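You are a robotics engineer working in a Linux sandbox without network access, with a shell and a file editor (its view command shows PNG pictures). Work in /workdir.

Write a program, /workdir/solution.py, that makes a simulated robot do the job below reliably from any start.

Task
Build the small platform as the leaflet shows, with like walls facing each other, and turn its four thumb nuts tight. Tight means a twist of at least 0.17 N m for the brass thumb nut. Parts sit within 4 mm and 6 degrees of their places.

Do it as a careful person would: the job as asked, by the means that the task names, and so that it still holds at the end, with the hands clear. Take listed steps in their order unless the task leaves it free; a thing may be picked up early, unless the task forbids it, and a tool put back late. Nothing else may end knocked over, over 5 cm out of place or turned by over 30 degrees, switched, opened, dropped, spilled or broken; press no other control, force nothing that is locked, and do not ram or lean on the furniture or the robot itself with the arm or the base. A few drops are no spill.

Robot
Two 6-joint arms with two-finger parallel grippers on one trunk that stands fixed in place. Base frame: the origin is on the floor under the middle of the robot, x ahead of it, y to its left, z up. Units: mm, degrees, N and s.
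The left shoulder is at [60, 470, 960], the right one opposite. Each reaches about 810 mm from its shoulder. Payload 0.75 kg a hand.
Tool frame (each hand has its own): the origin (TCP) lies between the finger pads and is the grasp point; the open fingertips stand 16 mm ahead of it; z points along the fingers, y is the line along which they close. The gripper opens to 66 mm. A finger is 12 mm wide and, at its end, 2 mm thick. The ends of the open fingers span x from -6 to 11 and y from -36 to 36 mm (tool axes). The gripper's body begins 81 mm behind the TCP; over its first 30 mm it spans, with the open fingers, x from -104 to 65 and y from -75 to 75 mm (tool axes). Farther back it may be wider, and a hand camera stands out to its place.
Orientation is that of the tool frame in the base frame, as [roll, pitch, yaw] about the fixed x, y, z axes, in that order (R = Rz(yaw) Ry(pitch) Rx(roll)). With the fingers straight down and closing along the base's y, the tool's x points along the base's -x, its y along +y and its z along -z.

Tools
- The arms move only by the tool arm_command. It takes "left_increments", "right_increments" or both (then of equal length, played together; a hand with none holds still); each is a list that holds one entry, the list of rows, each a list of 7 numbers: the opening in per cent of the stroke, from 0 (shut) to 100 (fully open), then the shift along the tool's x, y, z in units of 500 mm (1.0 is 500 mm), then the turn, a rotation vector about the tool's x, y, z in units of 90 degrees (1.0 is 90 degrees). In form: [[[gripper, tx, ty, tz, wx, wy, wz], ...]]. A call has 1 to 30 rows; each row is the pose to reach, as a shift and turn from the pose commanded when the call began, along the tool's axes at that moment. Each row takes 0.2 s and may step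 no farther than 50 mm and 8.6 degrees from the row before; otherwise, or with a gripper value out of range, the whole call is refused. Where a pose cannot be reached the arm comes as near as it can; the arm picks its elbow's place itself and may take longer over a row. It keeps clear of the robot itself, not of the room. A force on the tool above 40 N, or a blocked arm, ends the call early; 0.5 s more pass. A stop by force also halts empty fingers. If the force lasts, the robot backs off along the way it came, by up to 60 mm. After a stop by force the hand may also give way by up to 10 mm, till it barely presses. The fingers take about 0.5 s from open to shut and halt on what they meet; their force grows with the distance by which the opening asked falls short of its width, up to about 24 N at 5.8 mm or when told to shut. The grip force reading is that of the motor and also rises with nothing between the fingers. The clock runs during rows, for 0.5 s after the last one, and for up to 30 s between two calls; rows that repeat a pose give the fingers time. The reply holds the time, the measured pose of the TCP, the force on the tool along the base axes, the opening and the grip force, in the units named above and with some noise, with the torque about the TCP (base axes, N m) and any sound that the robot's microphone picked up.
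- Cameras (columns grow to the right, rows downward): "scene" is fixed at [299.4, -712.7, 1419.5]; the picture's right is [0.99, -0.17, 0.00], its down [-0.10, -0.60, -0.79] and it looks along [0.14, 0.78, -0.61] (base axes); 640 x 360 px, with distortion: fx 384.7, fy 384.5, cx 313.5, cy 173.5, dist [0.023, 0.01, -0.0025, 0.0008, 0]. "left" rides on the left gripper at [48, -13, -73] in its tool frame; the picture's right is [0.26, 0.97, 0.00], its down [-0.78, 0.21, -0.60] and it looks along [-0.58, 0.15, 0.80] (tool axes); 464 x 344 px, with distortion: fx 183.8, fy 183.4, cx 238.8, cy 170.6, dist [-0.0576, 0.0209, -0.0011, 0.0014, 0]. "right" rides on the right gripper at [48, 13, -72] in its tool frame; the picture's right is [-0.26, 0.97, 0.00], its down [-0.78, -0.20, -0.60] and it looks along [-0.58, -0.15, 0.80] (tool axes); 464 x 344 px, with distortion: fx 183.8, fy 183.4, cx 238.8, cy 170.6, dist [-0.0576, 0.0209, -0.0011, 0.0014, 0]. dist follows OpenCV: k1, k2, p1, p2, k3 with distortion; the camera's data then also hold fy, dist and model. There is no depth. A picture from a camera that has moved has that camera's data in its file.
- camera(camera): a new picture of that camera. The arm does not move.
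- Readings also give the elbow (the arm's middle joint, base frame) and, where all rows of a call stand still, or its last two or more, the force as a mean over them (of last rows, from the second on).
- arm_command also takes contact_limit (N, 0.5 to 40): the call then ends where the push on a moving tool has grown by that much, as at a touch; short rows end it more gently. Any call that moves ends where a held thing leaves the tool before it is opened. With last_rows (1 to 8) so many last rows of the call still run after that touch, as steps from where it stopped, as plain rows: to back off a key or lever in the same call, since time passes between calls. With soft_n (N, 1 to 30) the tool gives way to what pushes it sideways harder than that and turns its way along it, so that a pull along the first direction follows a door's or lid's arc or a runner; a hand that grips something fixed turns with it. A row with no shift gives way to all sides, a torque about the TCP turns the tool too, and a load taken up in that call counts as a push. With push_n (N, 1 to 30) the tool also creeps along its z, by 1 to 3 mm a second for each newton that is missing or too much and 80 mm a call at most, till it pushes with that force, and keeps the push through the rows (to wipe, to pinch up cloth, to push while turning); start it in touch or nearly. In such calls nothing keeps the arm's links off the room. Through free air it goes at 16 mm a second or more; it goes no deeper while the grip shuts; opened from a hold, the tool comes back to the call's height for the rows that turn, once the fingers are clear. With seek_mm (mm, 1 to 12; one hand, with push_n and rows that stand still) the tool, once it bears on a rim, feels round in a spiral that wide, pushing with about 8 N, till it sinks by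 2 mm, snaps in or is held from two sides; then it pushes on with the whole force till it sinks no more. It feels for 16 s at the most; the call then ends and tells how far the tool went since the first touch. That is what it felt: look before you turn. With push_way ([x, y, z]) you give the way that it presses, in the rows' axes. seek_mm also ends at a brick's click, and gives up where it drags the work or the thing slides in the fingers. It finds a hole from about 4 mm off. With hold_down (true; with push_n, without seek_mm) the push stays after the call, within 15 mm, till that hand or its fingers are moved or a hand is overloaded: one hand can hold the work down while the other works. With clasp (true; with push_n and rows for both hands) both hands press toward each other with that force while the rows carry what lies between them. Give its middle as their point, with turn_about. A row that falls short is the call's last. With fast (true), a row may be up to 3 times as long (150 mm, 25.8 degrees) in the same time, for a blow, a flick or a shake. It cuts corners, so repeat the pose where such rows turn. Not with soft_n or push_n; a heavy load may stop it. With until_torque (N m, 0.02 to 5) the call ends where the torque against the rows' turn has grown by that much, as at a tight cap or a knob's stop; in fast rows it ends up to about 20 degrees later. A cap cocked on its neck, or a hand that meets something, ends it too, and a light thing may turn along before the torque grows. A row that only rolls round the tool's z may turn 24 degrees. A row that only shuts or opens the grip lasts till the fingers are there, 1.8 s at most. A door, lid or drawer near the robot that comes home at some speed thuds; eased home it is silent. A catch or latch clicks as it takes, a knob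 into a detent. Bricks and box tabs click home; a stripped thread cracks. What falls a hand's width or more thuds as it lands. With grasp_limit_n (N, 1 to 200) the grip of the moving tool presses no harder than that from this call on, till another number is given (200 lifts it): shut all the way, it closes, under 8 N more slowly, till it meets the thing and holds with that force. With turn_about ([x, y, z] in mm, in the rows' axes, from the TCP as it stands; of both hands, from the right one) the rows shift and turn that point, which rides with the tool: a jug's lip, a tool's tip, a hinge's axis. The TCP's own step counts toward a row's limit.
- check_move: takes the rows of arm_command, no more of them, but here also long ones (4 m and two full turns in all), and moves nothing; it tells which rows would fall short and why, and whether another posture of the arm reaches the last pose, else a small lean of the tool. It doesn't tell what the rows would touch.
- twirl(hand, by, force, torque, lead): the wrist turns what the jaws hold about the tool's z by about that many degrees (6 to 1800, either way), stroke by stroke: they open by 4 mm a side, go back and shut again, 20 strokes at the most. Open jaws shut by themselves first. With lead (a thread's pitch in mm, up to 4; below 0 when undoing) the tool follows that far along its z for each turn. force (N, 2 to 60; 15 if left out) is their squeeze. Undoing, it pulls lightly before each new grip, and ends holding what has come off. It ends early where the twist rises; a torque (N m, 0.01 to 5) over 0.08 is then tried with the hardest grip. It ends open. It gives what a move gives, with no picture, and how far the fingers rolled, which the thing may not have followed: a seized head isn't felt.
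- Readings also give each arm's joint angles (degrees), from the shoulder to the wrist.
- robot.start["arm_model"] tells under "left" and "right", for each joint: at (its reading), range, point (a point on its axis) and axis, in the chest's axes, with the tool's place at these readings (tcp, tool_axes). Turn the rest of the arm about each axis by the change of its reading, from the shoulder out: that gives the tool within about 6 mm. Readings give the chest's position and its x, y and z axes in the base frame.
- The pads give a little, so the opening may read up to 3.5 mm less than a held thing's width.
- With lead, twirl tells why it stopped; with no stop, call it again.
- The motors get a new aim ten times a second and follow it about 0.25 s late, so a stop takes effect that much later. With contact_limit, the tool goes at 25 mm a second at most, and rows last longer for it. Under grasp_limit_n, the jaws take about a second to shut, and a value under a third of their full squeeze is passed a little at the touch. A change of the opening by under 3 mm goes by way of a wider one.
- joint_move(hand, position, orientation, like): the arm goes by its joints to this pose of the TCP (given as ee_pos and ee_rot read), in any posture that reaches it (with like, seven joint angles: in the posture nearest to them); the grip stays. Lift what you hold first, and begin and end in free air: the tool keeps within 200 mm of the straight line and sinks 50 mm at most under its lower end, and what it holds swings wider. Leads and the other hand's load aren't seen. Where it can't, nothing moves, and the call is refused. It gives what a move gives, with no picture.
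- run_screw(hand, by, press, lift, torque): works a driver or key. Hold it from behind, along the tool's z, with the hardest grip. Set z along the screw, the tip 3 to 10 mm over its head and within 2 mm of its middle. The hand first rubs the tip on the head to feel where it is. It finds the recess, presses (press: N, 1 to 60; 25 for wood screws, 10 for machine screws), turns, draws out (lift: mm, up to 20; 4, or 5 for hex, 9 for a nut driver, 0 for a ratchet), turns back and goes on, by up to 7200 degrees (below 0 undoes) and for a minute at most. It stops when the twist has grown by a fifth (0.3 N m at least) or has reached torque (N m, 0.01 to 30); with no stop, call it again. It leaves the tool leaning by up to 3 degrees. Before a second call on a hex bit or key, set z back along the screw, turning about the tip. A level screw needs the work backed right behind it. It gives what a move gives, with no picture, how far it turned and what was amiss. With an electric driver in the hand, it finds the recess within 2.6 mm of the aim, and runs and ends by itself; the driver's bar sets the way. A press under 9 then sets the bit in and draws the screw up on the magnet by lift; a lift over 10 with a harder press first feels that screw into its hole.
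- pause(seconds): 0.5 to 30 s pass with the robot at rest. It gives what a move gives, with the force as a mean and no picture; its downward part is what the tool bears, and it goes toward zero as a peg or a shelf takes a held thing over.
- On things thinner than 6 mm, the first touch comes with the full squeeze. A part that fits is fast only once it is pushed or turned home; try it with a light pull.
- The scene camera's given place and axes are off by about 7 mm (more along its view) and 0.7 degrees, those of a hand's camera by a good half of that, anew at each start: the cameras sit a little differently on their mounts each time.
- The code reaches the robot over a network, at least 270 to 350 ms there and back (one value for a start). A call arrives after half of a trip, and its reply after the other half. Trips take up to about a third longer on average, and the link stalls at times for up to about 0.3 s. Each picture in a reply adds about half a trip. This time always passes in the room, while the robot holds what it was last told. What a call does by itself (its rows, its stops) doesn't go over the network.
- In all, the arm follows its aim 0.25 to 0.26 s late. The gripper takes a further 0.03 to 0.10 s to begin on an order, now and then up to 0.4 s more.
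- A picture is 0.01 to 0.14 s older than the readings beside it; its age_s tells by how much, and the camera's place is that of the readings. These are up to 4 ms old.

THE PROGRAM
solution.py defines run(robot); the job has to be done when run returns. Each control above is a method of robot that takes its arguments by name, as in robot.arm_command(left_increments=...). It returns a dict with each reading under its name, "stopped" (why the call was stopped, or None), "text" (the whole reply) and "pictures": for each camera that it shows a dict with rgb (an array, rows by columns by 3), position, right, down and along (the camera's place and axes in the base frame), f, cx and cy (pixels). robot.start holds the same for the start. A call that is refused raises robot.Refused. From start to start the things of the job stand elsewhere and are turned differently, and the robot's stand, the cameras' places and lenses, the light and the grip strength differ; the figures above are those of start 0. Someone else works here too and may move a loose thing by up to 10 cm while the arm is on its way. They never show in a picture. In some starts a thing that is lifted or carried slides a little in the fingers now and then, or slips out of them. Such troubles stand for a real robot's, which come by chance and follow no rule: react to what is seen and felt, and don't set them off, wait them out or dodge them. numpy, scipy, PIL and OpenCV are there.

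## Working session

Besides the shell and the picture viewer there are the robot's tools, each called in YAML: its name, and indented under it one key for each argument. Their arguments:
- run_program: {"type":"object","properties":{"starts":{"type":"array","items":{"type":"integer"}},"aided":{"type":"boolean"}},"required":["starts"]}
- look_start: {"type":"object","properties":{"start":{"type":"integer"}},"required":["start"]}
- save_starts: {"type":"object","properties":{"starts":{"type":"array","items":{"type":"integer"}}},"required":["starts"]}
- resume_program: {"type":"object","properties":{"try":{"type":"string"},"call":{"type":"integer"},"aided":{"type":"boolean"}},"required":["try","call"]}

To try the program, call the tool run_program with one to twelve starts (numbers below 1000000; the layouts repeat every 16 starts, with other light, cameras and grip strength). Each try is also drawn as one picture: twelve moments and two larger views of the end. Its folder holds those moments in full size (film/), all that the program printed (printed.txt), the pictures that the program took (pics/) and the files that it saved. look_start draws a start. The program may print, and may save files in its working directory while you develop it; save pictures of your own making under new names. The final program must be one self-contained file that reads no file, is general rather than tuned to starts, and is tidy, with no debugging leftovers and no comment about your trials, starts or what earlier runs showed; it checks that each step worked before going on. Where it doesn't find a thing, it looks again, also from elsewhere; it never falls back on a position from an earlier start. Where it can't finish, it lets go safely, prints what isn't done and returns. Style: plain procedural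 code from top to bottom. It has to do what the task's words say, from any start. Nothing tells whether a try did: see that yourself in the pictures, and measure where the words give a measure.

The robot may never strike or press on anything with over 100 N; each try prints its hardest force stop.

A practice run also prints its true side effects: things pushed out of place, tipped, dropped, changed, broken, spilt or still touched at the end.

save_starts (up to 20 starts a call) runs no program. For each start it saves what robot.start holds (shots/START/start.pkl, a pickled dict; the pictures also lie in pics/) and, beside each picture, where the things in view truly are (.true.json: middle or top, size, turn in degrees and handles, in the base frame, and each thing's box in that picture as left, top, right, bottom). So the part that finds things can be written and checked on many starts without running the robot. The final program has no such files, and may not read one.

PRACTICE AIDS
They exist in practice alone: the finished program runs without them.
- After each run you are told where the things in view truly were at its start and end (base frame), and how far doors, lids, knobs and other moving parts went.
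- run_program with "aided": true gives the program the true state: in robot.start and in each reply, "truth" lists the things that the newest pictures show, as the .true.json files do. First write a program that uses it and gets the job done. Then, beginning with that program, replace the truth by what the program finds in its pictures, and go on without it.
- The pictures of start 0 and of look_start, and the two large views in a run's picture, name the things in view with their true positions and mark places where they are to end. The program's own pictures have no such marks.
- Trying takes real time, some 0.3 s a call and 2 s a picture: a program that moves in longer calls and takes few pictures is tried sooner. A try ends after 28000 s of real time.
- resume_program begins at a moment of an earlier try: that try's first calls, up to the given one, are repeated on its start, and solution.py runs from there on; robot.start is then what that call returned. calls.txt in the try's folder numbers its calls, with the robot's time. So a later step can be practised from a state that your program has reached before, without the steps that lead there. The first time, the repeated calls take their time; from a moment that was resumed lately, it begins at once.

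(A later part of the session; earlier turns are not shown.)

run_program:
  starts: [0,1,2,3,4,5,6,7,8,9,10,11]
  aided: true

```text
start 0: the program ran to its end; ended at 112 s after 65 calls; force stops 0; side effects: none; picture: runs/008_start0/film.png
truly, at the start (base frame, mm): platform base middle [629.0, 114.0, 805.0], turned 162.0 degrees; slotted post middle [703.0, -185.0, 790.0], turned 110.0 degrees; slotted post middle [462.0, -140.0, 790.0], turned 53.0 degrees; slotted post middle [384.0, -180.0, 790.0], turned 93.0 degrees; slotted post middle [464.0, -2.0, 790.0], turned -15.0 degrees; white wall panel middle [534.0, 441.0, 795.0], turned 1.0 degrees; black wall panel middle [535.0, 401.0, 795.0], turned 1.0 degrees; black wall panel middle [536.0, 321.0, 795.0], turned 1.0 degrees; white wall panel middle [535.0, 361.0, 795.0], turned 1.0 degrees; top plate middle [570.0, -277.0, 759.0], turned -88.0 degrees; brass thumb nut middle [445.0, 96.0, 748.0], turned 90.0 degrees; brass thumb nut middle [451.0, 163.0, 748.0], turned -175.0 degrees; brass thumb nut middle [540.0, -81.0, 748.0], turned 131.0 degrees; brass thumb nut middle [558.0, -145.0, 748.0], turned 67.0 degrees; panel rack middle [535.0, 381.0, 755.0], turned -89.0 degrees
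truly, at the end (base frame, mm): platform base middle [629.0, 114.0, 805.0], turned 162.0 degrees; slotted post middle [703.0, -185.0, 790.0], turned 110.0 degrees; slotted post middle [462.0, -140.0, 790.0], turned 53.0 degrees; slotted post middle [384.0, -180.0, 790.0], turned 93.0 degrees; slotted post middle [464.0, -2.0, 790.0], turned -15.0 degrees; white wall panel middle [534.0, 441.0, 795.0], turned 1.0 degrees; black wall panel middle [535.0, 401.0, 795.0], turned 1.0 degrees; black wall panel middle [536.0, 321.0, 795.0], turned 1.0 degrees; white wall panel middle [535.0, 361.0, 795.0], turned 1.0 degrees; top plate middle [570.0, -277.0, 759.0], turned -88.0 degrees; brass thumb nut middle [445.0, 96.0, 748.0], turned 90.0 degrees; brass thumb nut middle [451.0, 163.0, 748.0], turned -175.0 degrees; brass thumb nut middle [540.0, -81.0, 748.0], turned 131.0 degrees; brass thumb nut middle [558.0, -145.0, 748.0], turned 67.0 degrees; panel rack middle [535.0, 381.0, 755.0], turned -89.0 degrees

start 1: the program ran to its end; ended at 112 s after 65 calls; force stops 0; side effects: none; picture: runs/008_start1/film.png
truly, at the start (base frame, mm): platform base middle [498.0, -3.0, 805.0], turned 142.0 degrees; slotted post middle [288.0, -148.0, 790.0], turned -106.0 degrees; slotted post middle [389.0, -251.0, 790.0], turned 4.0 degrees; slotted post middle [439.0, -168.0, 790.0], turned -29.0 degrees; slotted post middle [459.0, -223.0, 790.0], turned -137.0 degrees; white wall panel middle [500.0, 317.0, 795.0], turned -9.0 degrees; black wall panel middle [494.0, 277.0, 795.0], turned -9.0 degrees; black wall panel middle [481.0, 198.0, 795.0], turned -9.0 degrees; white wall panel middle [488.0, 238.0, 795.0], turned -9.0 degrees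; top plate middle [467.0, -384.0, 759.0], turned -76.0 degrees; brass thumb nut middle [295.0, 294.0, 748.0], turned -32.0 degrees; brass thumb nut middle [302.0, 88.0, 748.0], turned 166.0 degrees; brass thumb nut middle [293.0, -310.0, 748.0], turned -9.0 degrees; brass thumb nut middle [556.0, -199.0, 748.0], turned -97.0 degrees; plate rest middle [467.0, -384.0, 748.0], turned -76.0 degrees; panel rack middle [491.0, 258.0, 755.0], turned -99.0 degrees
truly, at the end (base frame, mm): platform base middle [498.0, -3.0, 805.0], turned 142.0 degrees; slotted post middle [288.0, -148.0, 790.0], turned -106.0 degrees; slotted post middle [389.0, -251.0, 790.0], turned 4.0 degrees; slotted post middle [439.0, -168.0, 790.0], turned -29.0 degrees; slotted post middle [459.0, -223.0, 790.0], turned -137.0 degrees; white wall panel middle [500.0, 317.0, 795.0], turned -9.0 degrees; black wall panel middle [494.0, 277.0, 795.0], turned -9.0 degrees; black wall panel middle [481.0, 198.0, 795.0], turned -9.0 degrees; white wall panel middle [488.0, 238.0, 795.0], turned -9.0 degrees; top plate middle [467.0, -384.0, 759.0], turned -76.0 degrees; brass thumb nut middle [302.0, 88.0, 748.0], turned 166.0 degrees; brass thumb nut middle [293.0, -310.0, 748.0], turned -9.0 degrees; brass thumb nut middle [556.0, -199.0, 748.0], turned -97.0 degrees; plate rest middle [467.0, -384.0, 748.0], turned -76.0 degrees; panel rack middle [491.0, 258.0, 755.0], turned -99.0 degrees

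start 2: the program ran to its end; ended at 106 s after 65 calls; force stops 0; side effects: none; picture: runs/008_start2/film.png
truly, at the start (base frame, mm): platform base middle [525.0, 30.0, 805.0], turned 177.0 degrees; slotted post middle [622.0, 176.0, 790.0], turned -140.0 degrees; slotted post middle [360.0, -82.0, 790.0], turned -99.0 degrees; slotted post middle [343.0, 18.0, 790.0], turned 69.0 degrees; slotted post middle [340.0, -168.0, 790.0], turned -85.0 degrees; white wall panel middle [515.0, 323.0, 795.0], turned -20.0 degrees; black wall panel middle [501.0, 285.0, 795.0], turned -20.0 degrees; black wall panel middle [473.0, 210.0, 795.0], turned -20.0 degrees; white wall panel middle [487.0, 248.0, 795.0], turned -20.0 degrees; top plate middle [557.0, -303.0, 759.0], turned -122.0 degrees; brass thumb nut middle [430.0, 434.0, 748.0], turned -143.0 degrees; brass thumb nut middle [345.0, 382.0, 748.0], turned 100.0 degrees; brass thumb nut middle [354.0, -353.0, 748.0], turned -8.0 degrees; brass thumb nut middle [667.0, -158.0, 748.0], turned -138.0 degrees; panel rack middle [494.0, 267.0, 755.0], turned -110.0 degrees
truly, at the end (base frame, mm): platform base middle [525.0, 30.0, 805.0], turned 177.0 degrees; slotted post middle [622.0, 176.0, 790.0], turned -140.0 degrees; slotted post middle [360.0, -82.0, 790.0], turned -99.0 degrees; slotted post middle [343.0, 18.0, 790.0], turned 69.0 degrees; slotted post middle [340.0, -168.0, 790.0], turned -85.0 degrees; white wall panel middle [515.0, 323.0, 795.0], turned -20.0 degrees; black wall panel middle [501.0, 285.0, 795.0], turned -20.0 degrees; black wall panel middle [473.0, 210.0, 795.0], turned -20.0 degrees; white wall panel middle [487.0, 248.0, 795.0], turned -20.0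 degrees; top plate middle [557.0, -303.0, 759.0], turned -122.0 degrees; brass thumb nut middle [430.0, 434.0, 748.0], turned -143.0 degrees; brass thumb nut middle [345.0, 382.0, 748.0], turned 100.0 degrees; brass thumb nut middle [354.0, -353.0, 748.0], turned -8.0 degrees; brass thumb nut middle [667.0, -158.0, 748.0], turned -138.0 degrees; panel rack middle [494.0, 267.0, 755.0], turned -110.0 degrees; plate rest middle [557.0, -303.0, 748.0], turned -122.0 degrees

start 3: the program ran to its end; ended at 111 s after 65 calls; force stops 0; side effects: none; picture: runs/008_start3/film.png
truly, at the start (base frame, mm): platform base middle [468.0, 16.0, 805.0], turned -94.0 degrees; slotted post middle [531.0, -173.0, 790.0], turned 3.0 degrees; slotted post middle [487.0, -118.0, 790.0], turned 44.0 degrees; slotted post middle [350.0, -306.0, 790.0], turned -78.0 degrees; slotted post middle [283.0, -86.0, 790.0], turned -30.0 degrees; white wall panel middle [408.0, 288.0, 795.0], turned -1.0 degrees; black wall panel middle [407.0, 248.0, 795.0], turned -1.0 degrees; black wall panel middle [406.0, 168.0, 795.0], turned -1.0 degrees; white wall panel middle [407.0, 208.0, 795.0], turned -1.0 degrees; top plate middle [570.0, -403.0, 759.0], turned -102.0 degrees; brass thumb nut middle [318.0, 55.0, 748.0], turned 40.0 degrees; brass thumb nut middle [526.0, 153.0, 748.0], turned -131.0 degrees; brass thumb nut middle [640.0, -161.0, 748.0], turned 88.0 degrees; brass thumb nut middle [591.0, -193.0, 748.0], turned 31.0 degrees; panel rack middle [407.0, 228.0, 755.0], turned -91.0 degrees; plate rest middle [570.0, -403.0, 748.0], turned -102.0 degrees
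truly, at the end (base frame, mm): platform base middle [468.0, 16.0, 805.0], turned -94.0 degrees; slotted post middle [531.0, -173.0, 790.0], turned 3.0 degrees; slotted post middle [487.0, -118.0, 790.0], turned 44.0 degrees; slotted post middle [350.0, -306.0, 790.0], turned -78.0 degrees; slotted post middle [283.0, -86.0, 790.0], turned -30.0 degrees; white wall panel middle [408.0, 288.0, 795.0], turned -1.0 degrees; black wall panel middle [407.0, 248.0, 795.0], turned -1.0 degrees; black wall panel middle [406.0, 168.0, 795.0], turned -1.0 degrees; white wall panel middle [407.0, 208.0, 795.0], turned -1.0 degrees; top plate middle [570.0, -403.0, 759.0], turned -102.0 degrees; brass thumb nut middle [318.0, 55.0, 748.0], turned 40.0 degrees; brass thumb nut middle [640.0, -161.0, 748.0], turned 88.0 degrees; brass thumb nut middle [591.0, -193.0, 748.0], turned 31.0 degrees; panel rack middle [407.0, 228.0, 755.0], turned -91.0 degrees; plate rest middle [570.0, -403.0, 748.0], turned -102.0 degrees

start 4: the program ran to its end; ended at 112 s after 65 calls; force stops 0; side effects: none; picture: runs/008_start4/film.png
truly, at the start (base frame, mm): platform base middle [553.0, 23.0, 805.0], turned 24.0 degrees; slotted post middle [461.0, -166.0, 790.0], turned 40.0 degrees; slotted post middle [636.0, -173.0, 790.0], turned 15.0 degrees; slotted post middle [392.0, -8.0, 790.0], turned -132.0 degrees; slotted post middle [767.0, -235.0, 790.0], turned -83.0 degrees; white wall panel middle [555.0, 324.0, 795.0], turned -14.0 degrees; black wall panel middle [545.0, 285.0, 795.0], turned -14.0 degrees; black wall panel middle [526.0, 207.0, 795.0], turned -14.0 degrees; white wall panel middle [536.0, 246.0, 795.0], turned -14.0 degrees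; top plate middle [405.0, -382.0, 759.0], turned -62.0 degrees; brass thumb nut middle [419.0, 223.0, 748.0], turned -162.0 degrees; brass thumb nut middle [354.0, 226.0, 748.0], turned 55.0 degrees; brass thumb nut middle [331.0, 125.0, 748.0], turned -174.0 degrees; brass thumb nut middle [367.0, 68.0, 748.0], turned 73.0 degrees; plate rest middle [405.0, -382.0, 748.0], turned -62.0 degrees; panel rack middle [540.0, 266.0, 755.0], turned -104.0 degrees
truly, at the end (base frame, mm): platform base middle [553.0, 23.0, 805.0], turned 24.0 degrees; slotted post middle [461.0, -166.0, 790.0], turned 40.0 degrees; slotted post middle [636.0, -173.0, 790.0], turned 15.0 degrees; slotted post middle [392.0, -8.0, 790.0], turned -132.0 degrees; slotted post middle [767.0, -235.0, 790.0], turned -83.0 degrees; white wall panel middle [555.0, 324.0, 795.0], turned -14.0 degrees; black wall panel middle [545.0, 285.0, 795.0], turned -14.0 degrees; black wall panel middle [526.0, 207.0, 795.0], turned -14.0 degrees; white wall panel middle [536.0, 246.0, 795.0], turned -14.0 degrees; top plate middle [405.0, -382.0, 759.0], turned -62.0 degrees; brass thumb nut middle [419.0, 223.0, 748.0], turned -162.0 degrees; brass thumb nut middle [354.0, 226.0, 748.0], turned 55.0 degrees; brass thumb nut middle [331.0, 125.0, 748.0], turned -174.0 degrees; brass thumb nut middle [367.0, 68.0, 748.0], turned 73.0 degrees; panel rack middle [540.0, 266.0, 755.0], turned -104.0 degrees

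start 5: the program ran to its end; ended at 106 s after 65 calls; force stops 0; side effects: none; picture: runs/008_start5/film.png
truly, at the start (base frame, mm): platform base middle [554.0, 116.0, 805.0], turned 102.0 degrees; slotted post middle [380.0, -201.0, 790.0], turned -172.0 degrees; slotted post middle [395.0, -142.0, 790.0], turned -93.0 degrees; slotted post middle [315.0, -161.0, 790.0], turned -97.0 degrees; slotted post middle [299.0, 102.0, 790.0], turned 28.0 degrees; white wall panel middle [490.0, 402.0, 795.0], turned -13.0 degrees; black wall panel middle [481.0, 363.0, 795.0], turned -13.0 degrees; black wall panel middle [463.0, 285.0, 795.0], turned -13.0 degrees; white wall panel middle [472.0, 324.0, 795.0], turned -13.0 degrees; top plate middle [395.0, -335.0, 759.0], turned -107.0 degrees; brass thumb nut middle [370.0, 221.0, 748.0], turned -25.0 degrees; brass thumb nut middle [359.0, 380.0, 748.0], turned -175.0 degrees; brass thumb nut middle [502.0, -35.0, 748.0], turned -69.0 degrees; brass thumb nut middle [417.0, -91.0, 748.0], turned -3.0 degrees; plate rest middle [395.0, -335.0, 748.0], turned -107.0 degrees; panel rack middle [477.0, 344.0, 755.0], turned -103.0 degrees
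truly, at the end (base frame, mm): platform base middle [554.0, 116.0, 805.0], turned 102.0 degrees; slotted post middle [380.0, -201.0, 790.0], turned -172.0 degrees; slotted post middle [395.0, -142.0, 790.0], turned -93.0 degrees; slotted post middle [315.0, -161.0, 790.0], turned -97.0 degrees; slotted post middle [299.0, 102.0, 790.0], turned 28.0 degrees; white wall panel middle [490.0, 402.0, 795.0], turned -13.0 degrees; black wall panel middle [481.0, 363.0, 795.0], turned -13.0 degrees; black wall panel middle [463.0, 285.0, 795.0], turned -13.0 degrees; white wall panel middle [472.0, 324.0, 795.0], turned -13.0 degrees; top plate middle [395.0, -335.0, 759.0], turned -107.0 degrees; brass thumb nut middle [370.0, 221.0, 748.0], turned -25.0 degrees; brass thumb nut middle [359.0, 380.0, 748.0], turned -175.0 degrees; brass thumb nut middle [502.0, -35.0, 748.0], turned -69.0 degrees; brass thumb nut middle [417.0, -91.0, 748.0], turned -3.0 degrees; plate rest middle [395.0, -335.0, 748.0], turned -107.0 degrees; panel rack middle [477.0, 344.0, 755.0], turned -103.0 degrees

start 6: the program ran to its end; ended at 106 s after 65 calls; force stops 0; side effects: none; picture: runs/008_start6/film.png
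truly, at the start (base frame, mm): platform base middle [496.0, 74.0, 805.0], turned -93.0 degrees; slotted post middle [583.0, -118.0, 790.0], turned -43.0 degrees; slotted post middle [463.0, -148.0, 790.0], turned -101.0 degrees; slotted post middle [457.0, 272.0, 790.0], turned 50.0 degrees; slotted post middle [318.0, -38.0, 790.0], turned -111.0 degrees; white wall panel middle [587.0, 365.0, 795.0], turned -4.0 degrees; black wall panel middle [584.0, 326.0, 795.0], turned -4.0 degrees; black wall panel middle [579.0, 246.0, 795.0], turned -4.0 degrees; white wall panel middle [582.0, 286.0, 795.0], turned -4.0 degrees; top plate middle [468.0, -317.0, 759.0], turned -66.0 degrees; brass thumb nut middle [471.0, 375.0, 748.0], turned -131.0 degrees; brass thumb nut middle [401.0, 473.0, 748.0], turned -140.0 degrees; brass thumb nut middle [315.0, 18.0, 748.0], turned -22.0 degrees; brass thumb nut middle [638.0, -31.0, 748.0], turned -75.0 degrees; panel rack middle [583.0, 306.0, 755.0], turned -94.0 degrees
truly, at the end (base frame, mm): platform base middle [496.0, 74.0, 805.0], turned -93.0 degrees; slotted post middle [583.0, -118.0, 790.0], turned -43.0 degrees; slotted post middle [463.0, -148.0, 790.0], turned -101.0 degrees; slotted post middle [457.0, 272.0, 790.0], turned 50.0 degrees; slotted post middle [318.0, -38.0, 790.0], turned -111.0 degrees; white wall panel middle [587.0, 365.0, 795.0], turned -4.0 degrees; black wall panel middle [584.0, 326.0, 795.0], turned -4.0 degrees; black wall panel middle [579.0, 246.0, 795.0], turned -4.0 degrees; white wall panel middle [582.0, 286.0, 795.0], turned -4.0 degrees; top plate middle [468.0, -317.0, 759.0], turned -66.0 degrees; brass thumb nut middle [471.0, 375.0, 748.0], turned -131.0 degrees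; brass thumb nut middle [401.0, 473.0, 748.0], turned -140.0 degrees; brass thumb nut middle [315.0, 18.0, 748.0], turned -22.0 degrees; brass thumb nut middle [638.0, -31.0, 748.0], turned -75.0 degrees; panel rack middle [583.0, 306.0, 755.0], turned -94.0 degrees

start 7: the program ran to its end; ended at 108 s after 65 calls; force stops 0; side effects: none; picture: runs/008_start7/film.png
truly, at the start (base frame, mm): platform base middle [504.0, 149.0, 805.0], turned 8.0 degrees; slotted post middle [347.0, -40.0, 790.0], turned -85.0 degrees; slotted post middle [302.0, 120.0, 790.0], turned -119.0 degrees; slotted post middle [595.0, 15.0, 790.0], turned -21.0 degrees; slotted post middle [354.0, 232.0, 790.0], turned 131.0 degrees; white wall panel middle [525.0, 441.0, 795.0], turned -12.0 degrees; black wall panel middle [516.0, 402.0, 795.0], turned -12.0 degrees; black wall panel middle [499.0, 324.0, 795.0], turned -12.0 degrees; white wall panel middle [508.0, 363.0, 795.0], turned -12.0 degrees; top plate middle [401.0, -218.0, 759.0], turned -80.0 degrees; brass thumb nut middle [409.0, 314.0, 748.0], turned 96.0 degrees; brass thumb nut middle [321.0, 71.0, 748.0], turned -24.0 degrees; brass thumb nut middle [232.0, -92.0, 748.0], turned 99.0 degrees; brass thumb nut middle [280.0, -43.0, 748.0], turned 30.0 degrees; panel rack middle [512.0, 382.0, 755.0], turned -102.0 degrees; leaflet middle [743.0, 128.0, 873.0], turned -87.0 degrees
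truly, at the end (base frame, mm): platform base middle [504.0, 149.0, 805.0], turned 8.0 degrees; slotted post middle [347.0, -40.0, 790.0], turned -85.0 degrees; slotted post middle [302.0, 120.0, 790.0], turned -119.0 degrees; slotted post middle [595.0, 15.0, 790.0], turned -21.0 degrees; slotted post middle [354.0, 232.0, 790.0], turned 131.0 degrees; white wall panel middle [525.0, 441.0, 795.0], turned -12.0 degrees; black wall panel middle [516.0, 402.0, 795.0], turned -12.0 degrees; black wall panel middle [499.0, 324.0, 795.0], turned -12.0 degrees; white wall panel middle [508.0, 363.0, 795.0], turned -12.0 degrees; top plate middle [401.0, -218.0, 759.0], turned -80.0 degrees; brass thumb nut middle [409.0, 314.0, 748.0], turned 96.0 degrees; brass thumb nut middle [321.0, 71.0, 748.0], turned -24.0 degrees; brass thumb nut middle [232.0, -92.0, 748.0], turned 99.0 degrees; brass thumb nut middle [280.0, -43.0, 748.0], turned 30.0 degrees; panel rack middle [512.0, 382.0, 755.0], turned -102.0 degrees

start 8: the program ran to its end; ended at 110 s after 65 calls; force stops 0; side effects: none; picture: runs/008_start8/film.png
truly, at the start (base frame, mm): platform base middle [570.0, -15.0, 805.0], turned 3.0 degrees; slotted post middle [506.0, -198.0, 790.0], turned 72.0 degrees; slotted post middle [344.0, -258.0, 790.0], turned -20.0 degrees; slotted post middle [696.0, -222.0, 790.0], turned 45.0 degrees; slotted post middle [591.0, -178.0, 790.0], turned 117.0 degrees; white wall panel middle [469.0, 297.0, 795.0], turned 8.0 degrees; black wall panel middle [474.0, 257.0, 795.0], turned 8.0 degrees; black wall panel middle [485.0, 178.0, 795.0], turned 8.0 degrees; white wall panel middle [480.0, 218.0, 795.0], turned 8.0 degrees; top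 plate middle [396.0, -474.0, 759.0], turned -71.0 degrees; brass thumb nut middle [653.0, 240.0, 748.0], turned -78.0 degrees; brass thumb nut middle [381.0, 217.0, 748.0], turned -50.0 degrees; brass thumb nut middle [373.0, -165.0, 748.0], turned -18.0 degrees; brass thumb nut middle [447.0, -160.0, 748.0], turned -29.0 degrees; panel rack middle [477.0, 238.0, 755.0], turned -82.0 degrees
truly, at the end (base frame, mm): platform base middle [570.0, -15.0, 805.0], turned 3.0 degrees; slotted post middle [506.0, -198.0, 790.0], turned 72.0 degrees; slotted post middle [344.0, -258.0, 790.0], turned -20.0 degrees; slotted post middle [696.0, -222.0, 790.0], turned 45.0 degrees; slotted post middle [591.0, -178.0, 790.0], turned 117.0 degrees; white wall panel middle [469.0, 297.0, 795.0], turned 8.0 degrees; black wall panel middle [474.0, 257.0, 795.0], turned 8.0 degrees; black wall panel middle [485.0, 178.0, 795.0], turned 8.0 degrees; white wall panel middle [480.0, 218.0, 795.0], turned 8.0 degrees; top plate middle [396.0, -474.0, 759.0], turned -71.0 degrees; brass thumb nut middle [653.0, 240.0, 748.0], turned -78.0 degrees; brass thumb nut middle [381.0, 217.0, 748.0], turned -50.0 degrees; brass thumb nut middle [373.0, -165.0, 748.0], turned -18.0 degrees; brass thumb nut middle [447.0, -160.0, 748.0], turned -29.0 degrees; panel rack middle [477.0, 238.0, 755.0], turned -82.0 degrees

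start 9: the program ran to its end; ended at 111 s after 65 calls; force stops 0; side effects: none; picture: runs/008_start9/film.png
truly, at the start (base frame, mm): platform base middle [386.0, 65.0, 805.0], turned 106.0 degrees; slotted post middle [557.0, -198.0, 790.0], turned 131.0 degrees; slotted post middle [519.0, -90.0, 790.0], turned -142.0 degrees; slotted post middle [434.0, -76.0, 790.0], turned 82.0 degrees; slotted post middle [405.0, -122.0, 790.0], turned 176.0 degrees; white wall panel middle [414.0, 397.0, 795.0], turned -18.0 degrees; black wall panel middle [402.0, 359.0, 795.0], turned -18.0 degrees; black wall panel middle [377.0, 283.0, 795.0], turned -18.0 degrees; white wall panel middle [390.0, 321.0, 795.0], turned -18.0 degrees; top plate middle [345.0, -339.0, 759.0], turned -81.0 degrees; brass thumb nut middle [271.0, 208.0, 748.0], turned -91.0 degrees; brass thumb nut middle [526.0, 212.0, 748.0], turned 154.0 degrees; brass thumb nut middle [480.0, -177.0, 748.0], turned 92.0 degrees; brass thumb nut middle [327.0, -146.0, 748.0], turned -57.0 degrees; panel rack middle [396.0, 340.0, 755.0], turned -108.0 degrees; leaflet middle [726.0, 55.0, 873.0], turned -89.0 degrees
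truly, at the end (base frame, mm): platform base middle [386.0, 65.0, 805.0], turned 106.0 degrees; slotted post middle [557.0, -198.0, 790.0], turned 131.0 degrees; slotted post middle [519.0, -90.0, 790.0], turned -142.0 degrees; slotted post middle [434.0, -76.0, 790.0], turned 82.0 degrees; slotted post middle [405.0, -122.0, 790.0], turned 176.0 degrees; white wall panel middle [414.0, 397.0, 795.0], turned -18.0 degrees; black wall panel middle [402.0, 359.0, 795.0], turned -18.0 degrees; black wall panel middle [377.0, 283.0, 795.0], turned -18.0 degrees; white wall panel middle [390.0, 321.0, 795.0], turned -18.0 degrees; top plate middle [345.0, -339.0, 759.0], turned -81.0 degrees; brass thumb nut middle [271.0, 208.0, 748.0], turned -91.0 degrees; brass thumb nut middle [526.0, 212.0, 748.0], turned 154.0 degrees; brass thumb nut middle [480.0, -177.0, 748.0], turned 92.0 degrees; brass thumb nut middle [327.0, -146.0, 748.0], turned -57.0 degrees; panel rack middle [396.0, 340.0, 755.0], turned -108.0 degrees

start 10: the program ran to its end; ended at 109 s after 65 calls; force stops 0; side effects: none; picture: runs/008_start10/film.png
truly, at the start (base frame, mm): platform base middle [471.0, 108.0, 805.0], turned -89.0 degrees; slotted post middle [313.0, -75.0, 790.0], turned 133.0 degrees; slotted post middle [451.0, -62.0, 790.0], turned 59.0 degrees; slotted post middle [629.0, 73.0, 790.0], turned 163.0 degrees; slotted post middle [400.0, -112.0, 790.0], turned -129.0 degrees; white wall panel middle [411.0, 441.0, 795.0], turned 2.0 degrees; black wall panel middle [412.0, 401.0, 795.0], turned 2.0 degrees; black wall panel middle [415.0, 321.0, 795.0], turned 2.0 degrees; white wall panel middle [414.0, 361.0, 795.0], turned 2.0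 degrees; top plate middle [536.0, -292.0, 759.0], turned -95.0 degrees; brass thumb nut middle [309.0, 187.0, 748.0], turned 164.0 degrees; brass thumb nut middle [578.0, 281.0, 748.0], turned 46.0 degrees; brass thumb nut middle [559.0, -25.0, 748.0], turned -108.0 degrees; brass thumb nut middle [333.0, -184.0, 748.0], turned 119.0 degrees; panel rack middle [413.0, 381.0, 755.0], turned -88.0 degrees
truly, at the end (base frame, mm): platform base middle [471.0, 108.0, 805.0], turned -89.0 degrees; slotted post middle [313.0, -75.0, 790.0], turned 133.0 degrees; slotted post middle [451.0, -62.0, 790.0], turned 59.0 degrees; slotted post middle [629.0, 73.0, 790.0], turned 163.0 degrees; slotted post middle [400.0, -112.0, 790.0], turned -129.0 degrees; white wall panel middle [411.0, 441.0, 795.0], turned 2.0 degrees; black wall panel middle [412.0, 401.0, 795.0], turned 2.0 degrees; black wall panel middle [415.0, 321.0, 795.0], turned 2.0 degrees; white wall panel middle [414.0, 361.0, 795.0], turned 2.0 degrees; top plate middle [536.0, -292.0, 759.0], turned -95.0 degrees; brass thumb nut middle [309.0, 187.0, 748.0], turned 164.0 degrees; brass thumb nut middle [578.0, 281.0, 748.0], turned 46.0 degrees; brass thumb nut middle [559.0, -25.0, 748.0], turned -108.0 degrees; brass thumb nut middle [333.0, -184.0, 748.0], turned 119.0 degrees; panel rack middle [413.0, 381.0, 755.0], turned -88.0 degrees; plate rest middle [536.0, -292.0, 748.0], turned -95.0 degrees

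start 11: the program ran to its end; ended at 111 s after 65 calls; force stops 0; side effects: none; picture: runs/008_start11/film.png
truly, at the start (base frame, mm): platform base middle [365.0, 150.0, 805.0], turned -3.0 degrees; slotted post middle [426.0, -137.0, 790.0], turned 134.0 degrees; slotted post middle [511.0, 40.0, 790.0], turned -24.0 degrees; slotted post middle [613.0, 123.0, 790.0], turned -83.0 degrees; slotted post middle [390.0, -74.0, 790.0], turned 32.0 degrees; white wall panel middle [516.0, 406.0, 795.0], turned -3.0 degrees; black wall panel middle [514.0, 367.0, 795.0], turned -3.0 degrees; black wall panel middle [510.0, 287.0, 795.0], turned -3.0 degrees; white wall panel middle [512.0, 327.0, 795.0], turned -3.0 degrees; top plate middle [401.0, -318.0, 759.0], turned -109.0 degrees; brass thumb nut middle [288.0, 468.0, 748.0], turned 168.0 degrees; brass thumb nut middle [317.0, 3.0, 748.0], turned -10.0 degrees; brass thumb nut middle [368.0, 7.0, 748.0], turned -114.0 degrees; panel rack middle [513.0, 347.0, 755.0], turned -93.0 degrees
truly, at the end (base frame, mm): platform base middle [365.0, 150.0, 805.0], turned -3.0 degrees; slotted post middle [426.0, -137.0, 790.0], turned 134.0 degrees; slotted post middle [511.0, 40.0, 790.0], turned -24.0 degrees; slotted post middle [613.0, 123.0, 790.0], turned -83.0 degrees; slotted post middle [390.0, -74.0, 790.0], turned 32.0 degrees; white wall panel middle [516.0, 406.0, 795.0], turned -3.0 degrees; black wall panel middle [514.0, 367.0, 795.0], turned -3.0 degrees; black wall panel middle [510.0, 287.0, 795.0], turned -3.0 degrees; white wall panel middle [512.0, 327.0, 795.0], turned -3.0 degrees; top plate middle [401.0, -318.0, 759.0], turned -109.0 degrees; brass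 thumb nut middle [288.0, 468.0, 748.0], turned 168.0 degrees; brass thumb nut middle [317.0, 3.0, 748.0], turned -10.0 degrees; brass thumb nut middle [368.0, 7.0, 748.0], turned -114.0 degrees; panel rack middle [513.0, 347.0, 755.0], turned -93.0 degrees
```

```bash
cd /workdir; tail -qn1 runs/008_*/log.txt; grep -h "no view\|STOP\|TEXT" runs/008_*/log.txt | cut -d' ' -f3- | sort | uniq -c; df -h . | tail -1
```

```text
[65 112s] END cpu 1
[65 112s] END cpu 1
[65 109s] END cpu 1
[65 111s] END cpu 1
[65 106s] END cpu 1
[65 110s] END cpu 1
[65 112s] END cpu 1
[65 106s] END cpu 1
[65 106s] END cpu 1
[65 108s] END cpu 1
[65 110s] END cpu 1
[65 111s] END cpu 1
/dev/vda        252G  2.2G   79G   3% /
```

```bash
cd /workdir && ls && ls src dev runs && cat src/p1_geometry.py
```

```text
dev
pics
runs
shots
solution.py
src
start0
v
dev:
a1.py
a2.py
a3.py
a4.py
a5.py
dbg.py
kin.py
mont.py
mounts.pkl
tile.py
vis0.py
x1.py
x2.py
x3.py
x4.py
xlib.py

runs:
002_start1
003_start0
004_start0
005_start1
005_start11
005_start6
005_start9
006_start1
006_start6
007_start6
008_start0
008_start1
008_start10
008_start11
008_start2
008_start3
008_start4
008_start5
008_start6
008_start7
008_start8
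008_start9

src:
p1_geometry.py
p2_motion.py
p3_vision.py
"""Builds the small platform: posts, white walls, black walls, top plate, thumb nuts.

The hand cameras find every part by fitting a model of its edges, and the same fits calibrate the
arms. The loose base is drawn to where the hands can work on it. Units: mm, radians, N.
"""
import cv2
import numpy as np
from scipy.optimize import least_squares
from scipy.spatial.transform import Rotation

DEG = np.pi / 180
X, Y, Z = np.eye(3)

# ---------------------------------------------------------------- the kit

TABLE = 740.0
ROD_AT, ROD_TOP = 67.5, 129.0
BASE_TOP, POCKET_FLOOR = 14.0, 10.0
POST_TOP = POCKET_FLOOR + 100.0
PLATE_TOP = POST_TOP + 6.0
CORNERS = np.array([[1, 1, 0], [-1, 1, 0], [-1, -1, 0], [1, -1, 0]], float)
# Half length, half width and height. A thing's origin is the middle of its underside.
SIZE = {"base": (90, 90, BASE_TOP), "post": (12.5, 12.5, 100), "panel": (60, 2.4, 95), "plate": (80, 80, 6),
        "nut": (12, 12, 16), "rack": (50, 85, 30), "rod": (3, 3, ROD_TOP)}

# ---------------------------------------------------------------- the arms

SHOULDER = {"left": np.array([60.0, 470, 960]), "right": np.array([60.0, -470, 960])}
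UPPER_ARM, FOREARM, HAND, ELBOW_BEND = 305.85, 300.0, 199.75, 11.23 * DEG
WRIST_REACH = 598.0
JOINT_LOW = np.array([-120, -60, 20, -100, 8, -166]) * DEG
JOINT_HIGH = np.array([120, 69, 165, 100, 118, 166]) * DEG
FINGERTIP, STROKE = 16.0, 66.2


class Trouble(Exception):
    """A step did not work out."""


# ---------------------------------------------------------------- poses

def turn(axis, angle):
    """Rotation matrix about a unit axis."""
    k = np.array([[0, -axis[2], axis[1]], [axis[2], 0, -axis[0]], [-axis[1], axis[0], 0]])
    return np.eye(3) + np.sin(angle) * k + (1 - np.cos(angle)) * k @ k


def unit(v):
    return v / (np.linalg.norm(v, axis=-1, keepdims=True) + 1e-12)


def from_rotvec(v):
    return turn(unit(v), np.linalg.norm(v))


def to_rotvec(R):
    return Rotation.from_matrix(R[:3, :3]).as_rotvec()


def pose(R, p):
    T = np.eye(4)
    T[:3, :3], T[:3, 3] = R, p
    return T


def flat(x, y, yaw=0.0, z=TABLE):
    return pose(turn(Z, yaw), [x, y, z])


def inverse(T):
    return pose(T[:3, :3].T, -T[:3, 3] @ T[:3, :3])


def apply(T, points):
    return np.asarray(points) @ T[:3, :3].T + T[:3, 3]


def shifted(T, by):
    return pose(T[:3, :3], T[:3, 3] + by)


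def twisted(T, twist, pivot=(0, 0, 0)):
    """T shifted by twist[:3] and turned by twist[3:] about a point given in its own frame."""
    R, point = from_rotvec(twist[3:]), apply(T, pivot)
    return pose(R, point + twist[:3] - R @ point) @ T


def yaw_of(T):
    return np.arctan2(T[1, 0], T[0, 0])


def lean_of(T):
    """Angle between a frame's z axis and the plumb line."""
    return np.arccos(min(1.0, abs(T[2, 2])))


def wrap(angle, period=2 * np.pi):
    return (angle + period / 2) % period - period / 2


# ---------------------------------------------------------------- kinematics

def forward(shoulder, q):
    waist = turn(Z, q[0])
    elbow = shoulder + waist @ turn(Y, q[1] + ELBOW_BEND) @ Z * UPPER_ARM
    forearm = waist @ turn(Y, q[1] + q[2])
    R = forearm @ turn(Z, q[3]) @ turn(Y, q[4]) @ turn(Z, q[5])
    return pose(R, elbow + forearm[:, 2] * FOREARM + R[:, 2] * HAND)


def backward(shoulder, T):
    """Joint angles for a tool pose; out of reach, those of the stretched arm."""
    wrist = T[:3, 3] - T[:3, 2] * HAND - shoulder
    waist = np.arctan2(wrist[1], wrist[0])
    elbow = np.arccos(np.clip((wrist @ wrist - UPPER_ARM ** 2 - FOREARM ** 2) / (2 * UPPER_ARM * FOREARM), -1, 1))
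    upper = (np.arctan2(np.hypot(wrist[0], wrist[1]), wrist[2])
             - np.arctan2(FOREARM * np.sin(elbow), UPPER_ARM + FOREARM * np.cos(elbow)))
    M = (turn(Z, waist) @ turn(Y, upper + elbow)).T @ T[:3, :3]
    return np.array([waist, upper - ELBOW_BEND, elbow + ELBOW_BEND, np.arctan2(M[1, 2], M[0, 2]),
                     np.arccos(np.clip(M[2, 2], -1, 1)), np.arctan2(M[2, 1], -M[2, 0])])


def tool_at(arm, q=None):
    """Where the tool truly is at these joint readings, or at the present ones."""
    return forward(arm["shoulder"], (arm["q"] if q is None else q) + arm["offsets"])


def joints_for(arm, T):
    """The joint readings at which the tool truly is at T."""
    return backward(arm["shoulder"], T) - arm["offsets"]


def reachable(arm, T):
    q = joints_for(arm, T)
    return bool(np.all((q > JOINT_LOW) & (q < JOINT_HIGH)))


def pointing(heading, tilt=0.0, roll=0.0):
    """Tool axes with the fingers down, swung out by tilt towards heading; the camera is on the near side."""
    return turn(Z, heading) @ turn(Y, np.pi - tilt) @ turn(Z, roll)


def heading_to(arm, point):
    return np.arctan2(point[1] - arm["shoulder"][1], point[0] - arm["shoulder"][0])


def around_shoulder(arm, inward, radius, z, tilt=0.0, roll=0.0):
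    """A tool pose given by its bearing from the shoulder, counted towards the other arm."""
    heading = inward * arm["side"]
    place = arm["shoulder"] * [1, 1, 0] + turn(Z, heading) @ X * radius + Z * z
    return pose(pointing(heading, tilt, roll), place)
```

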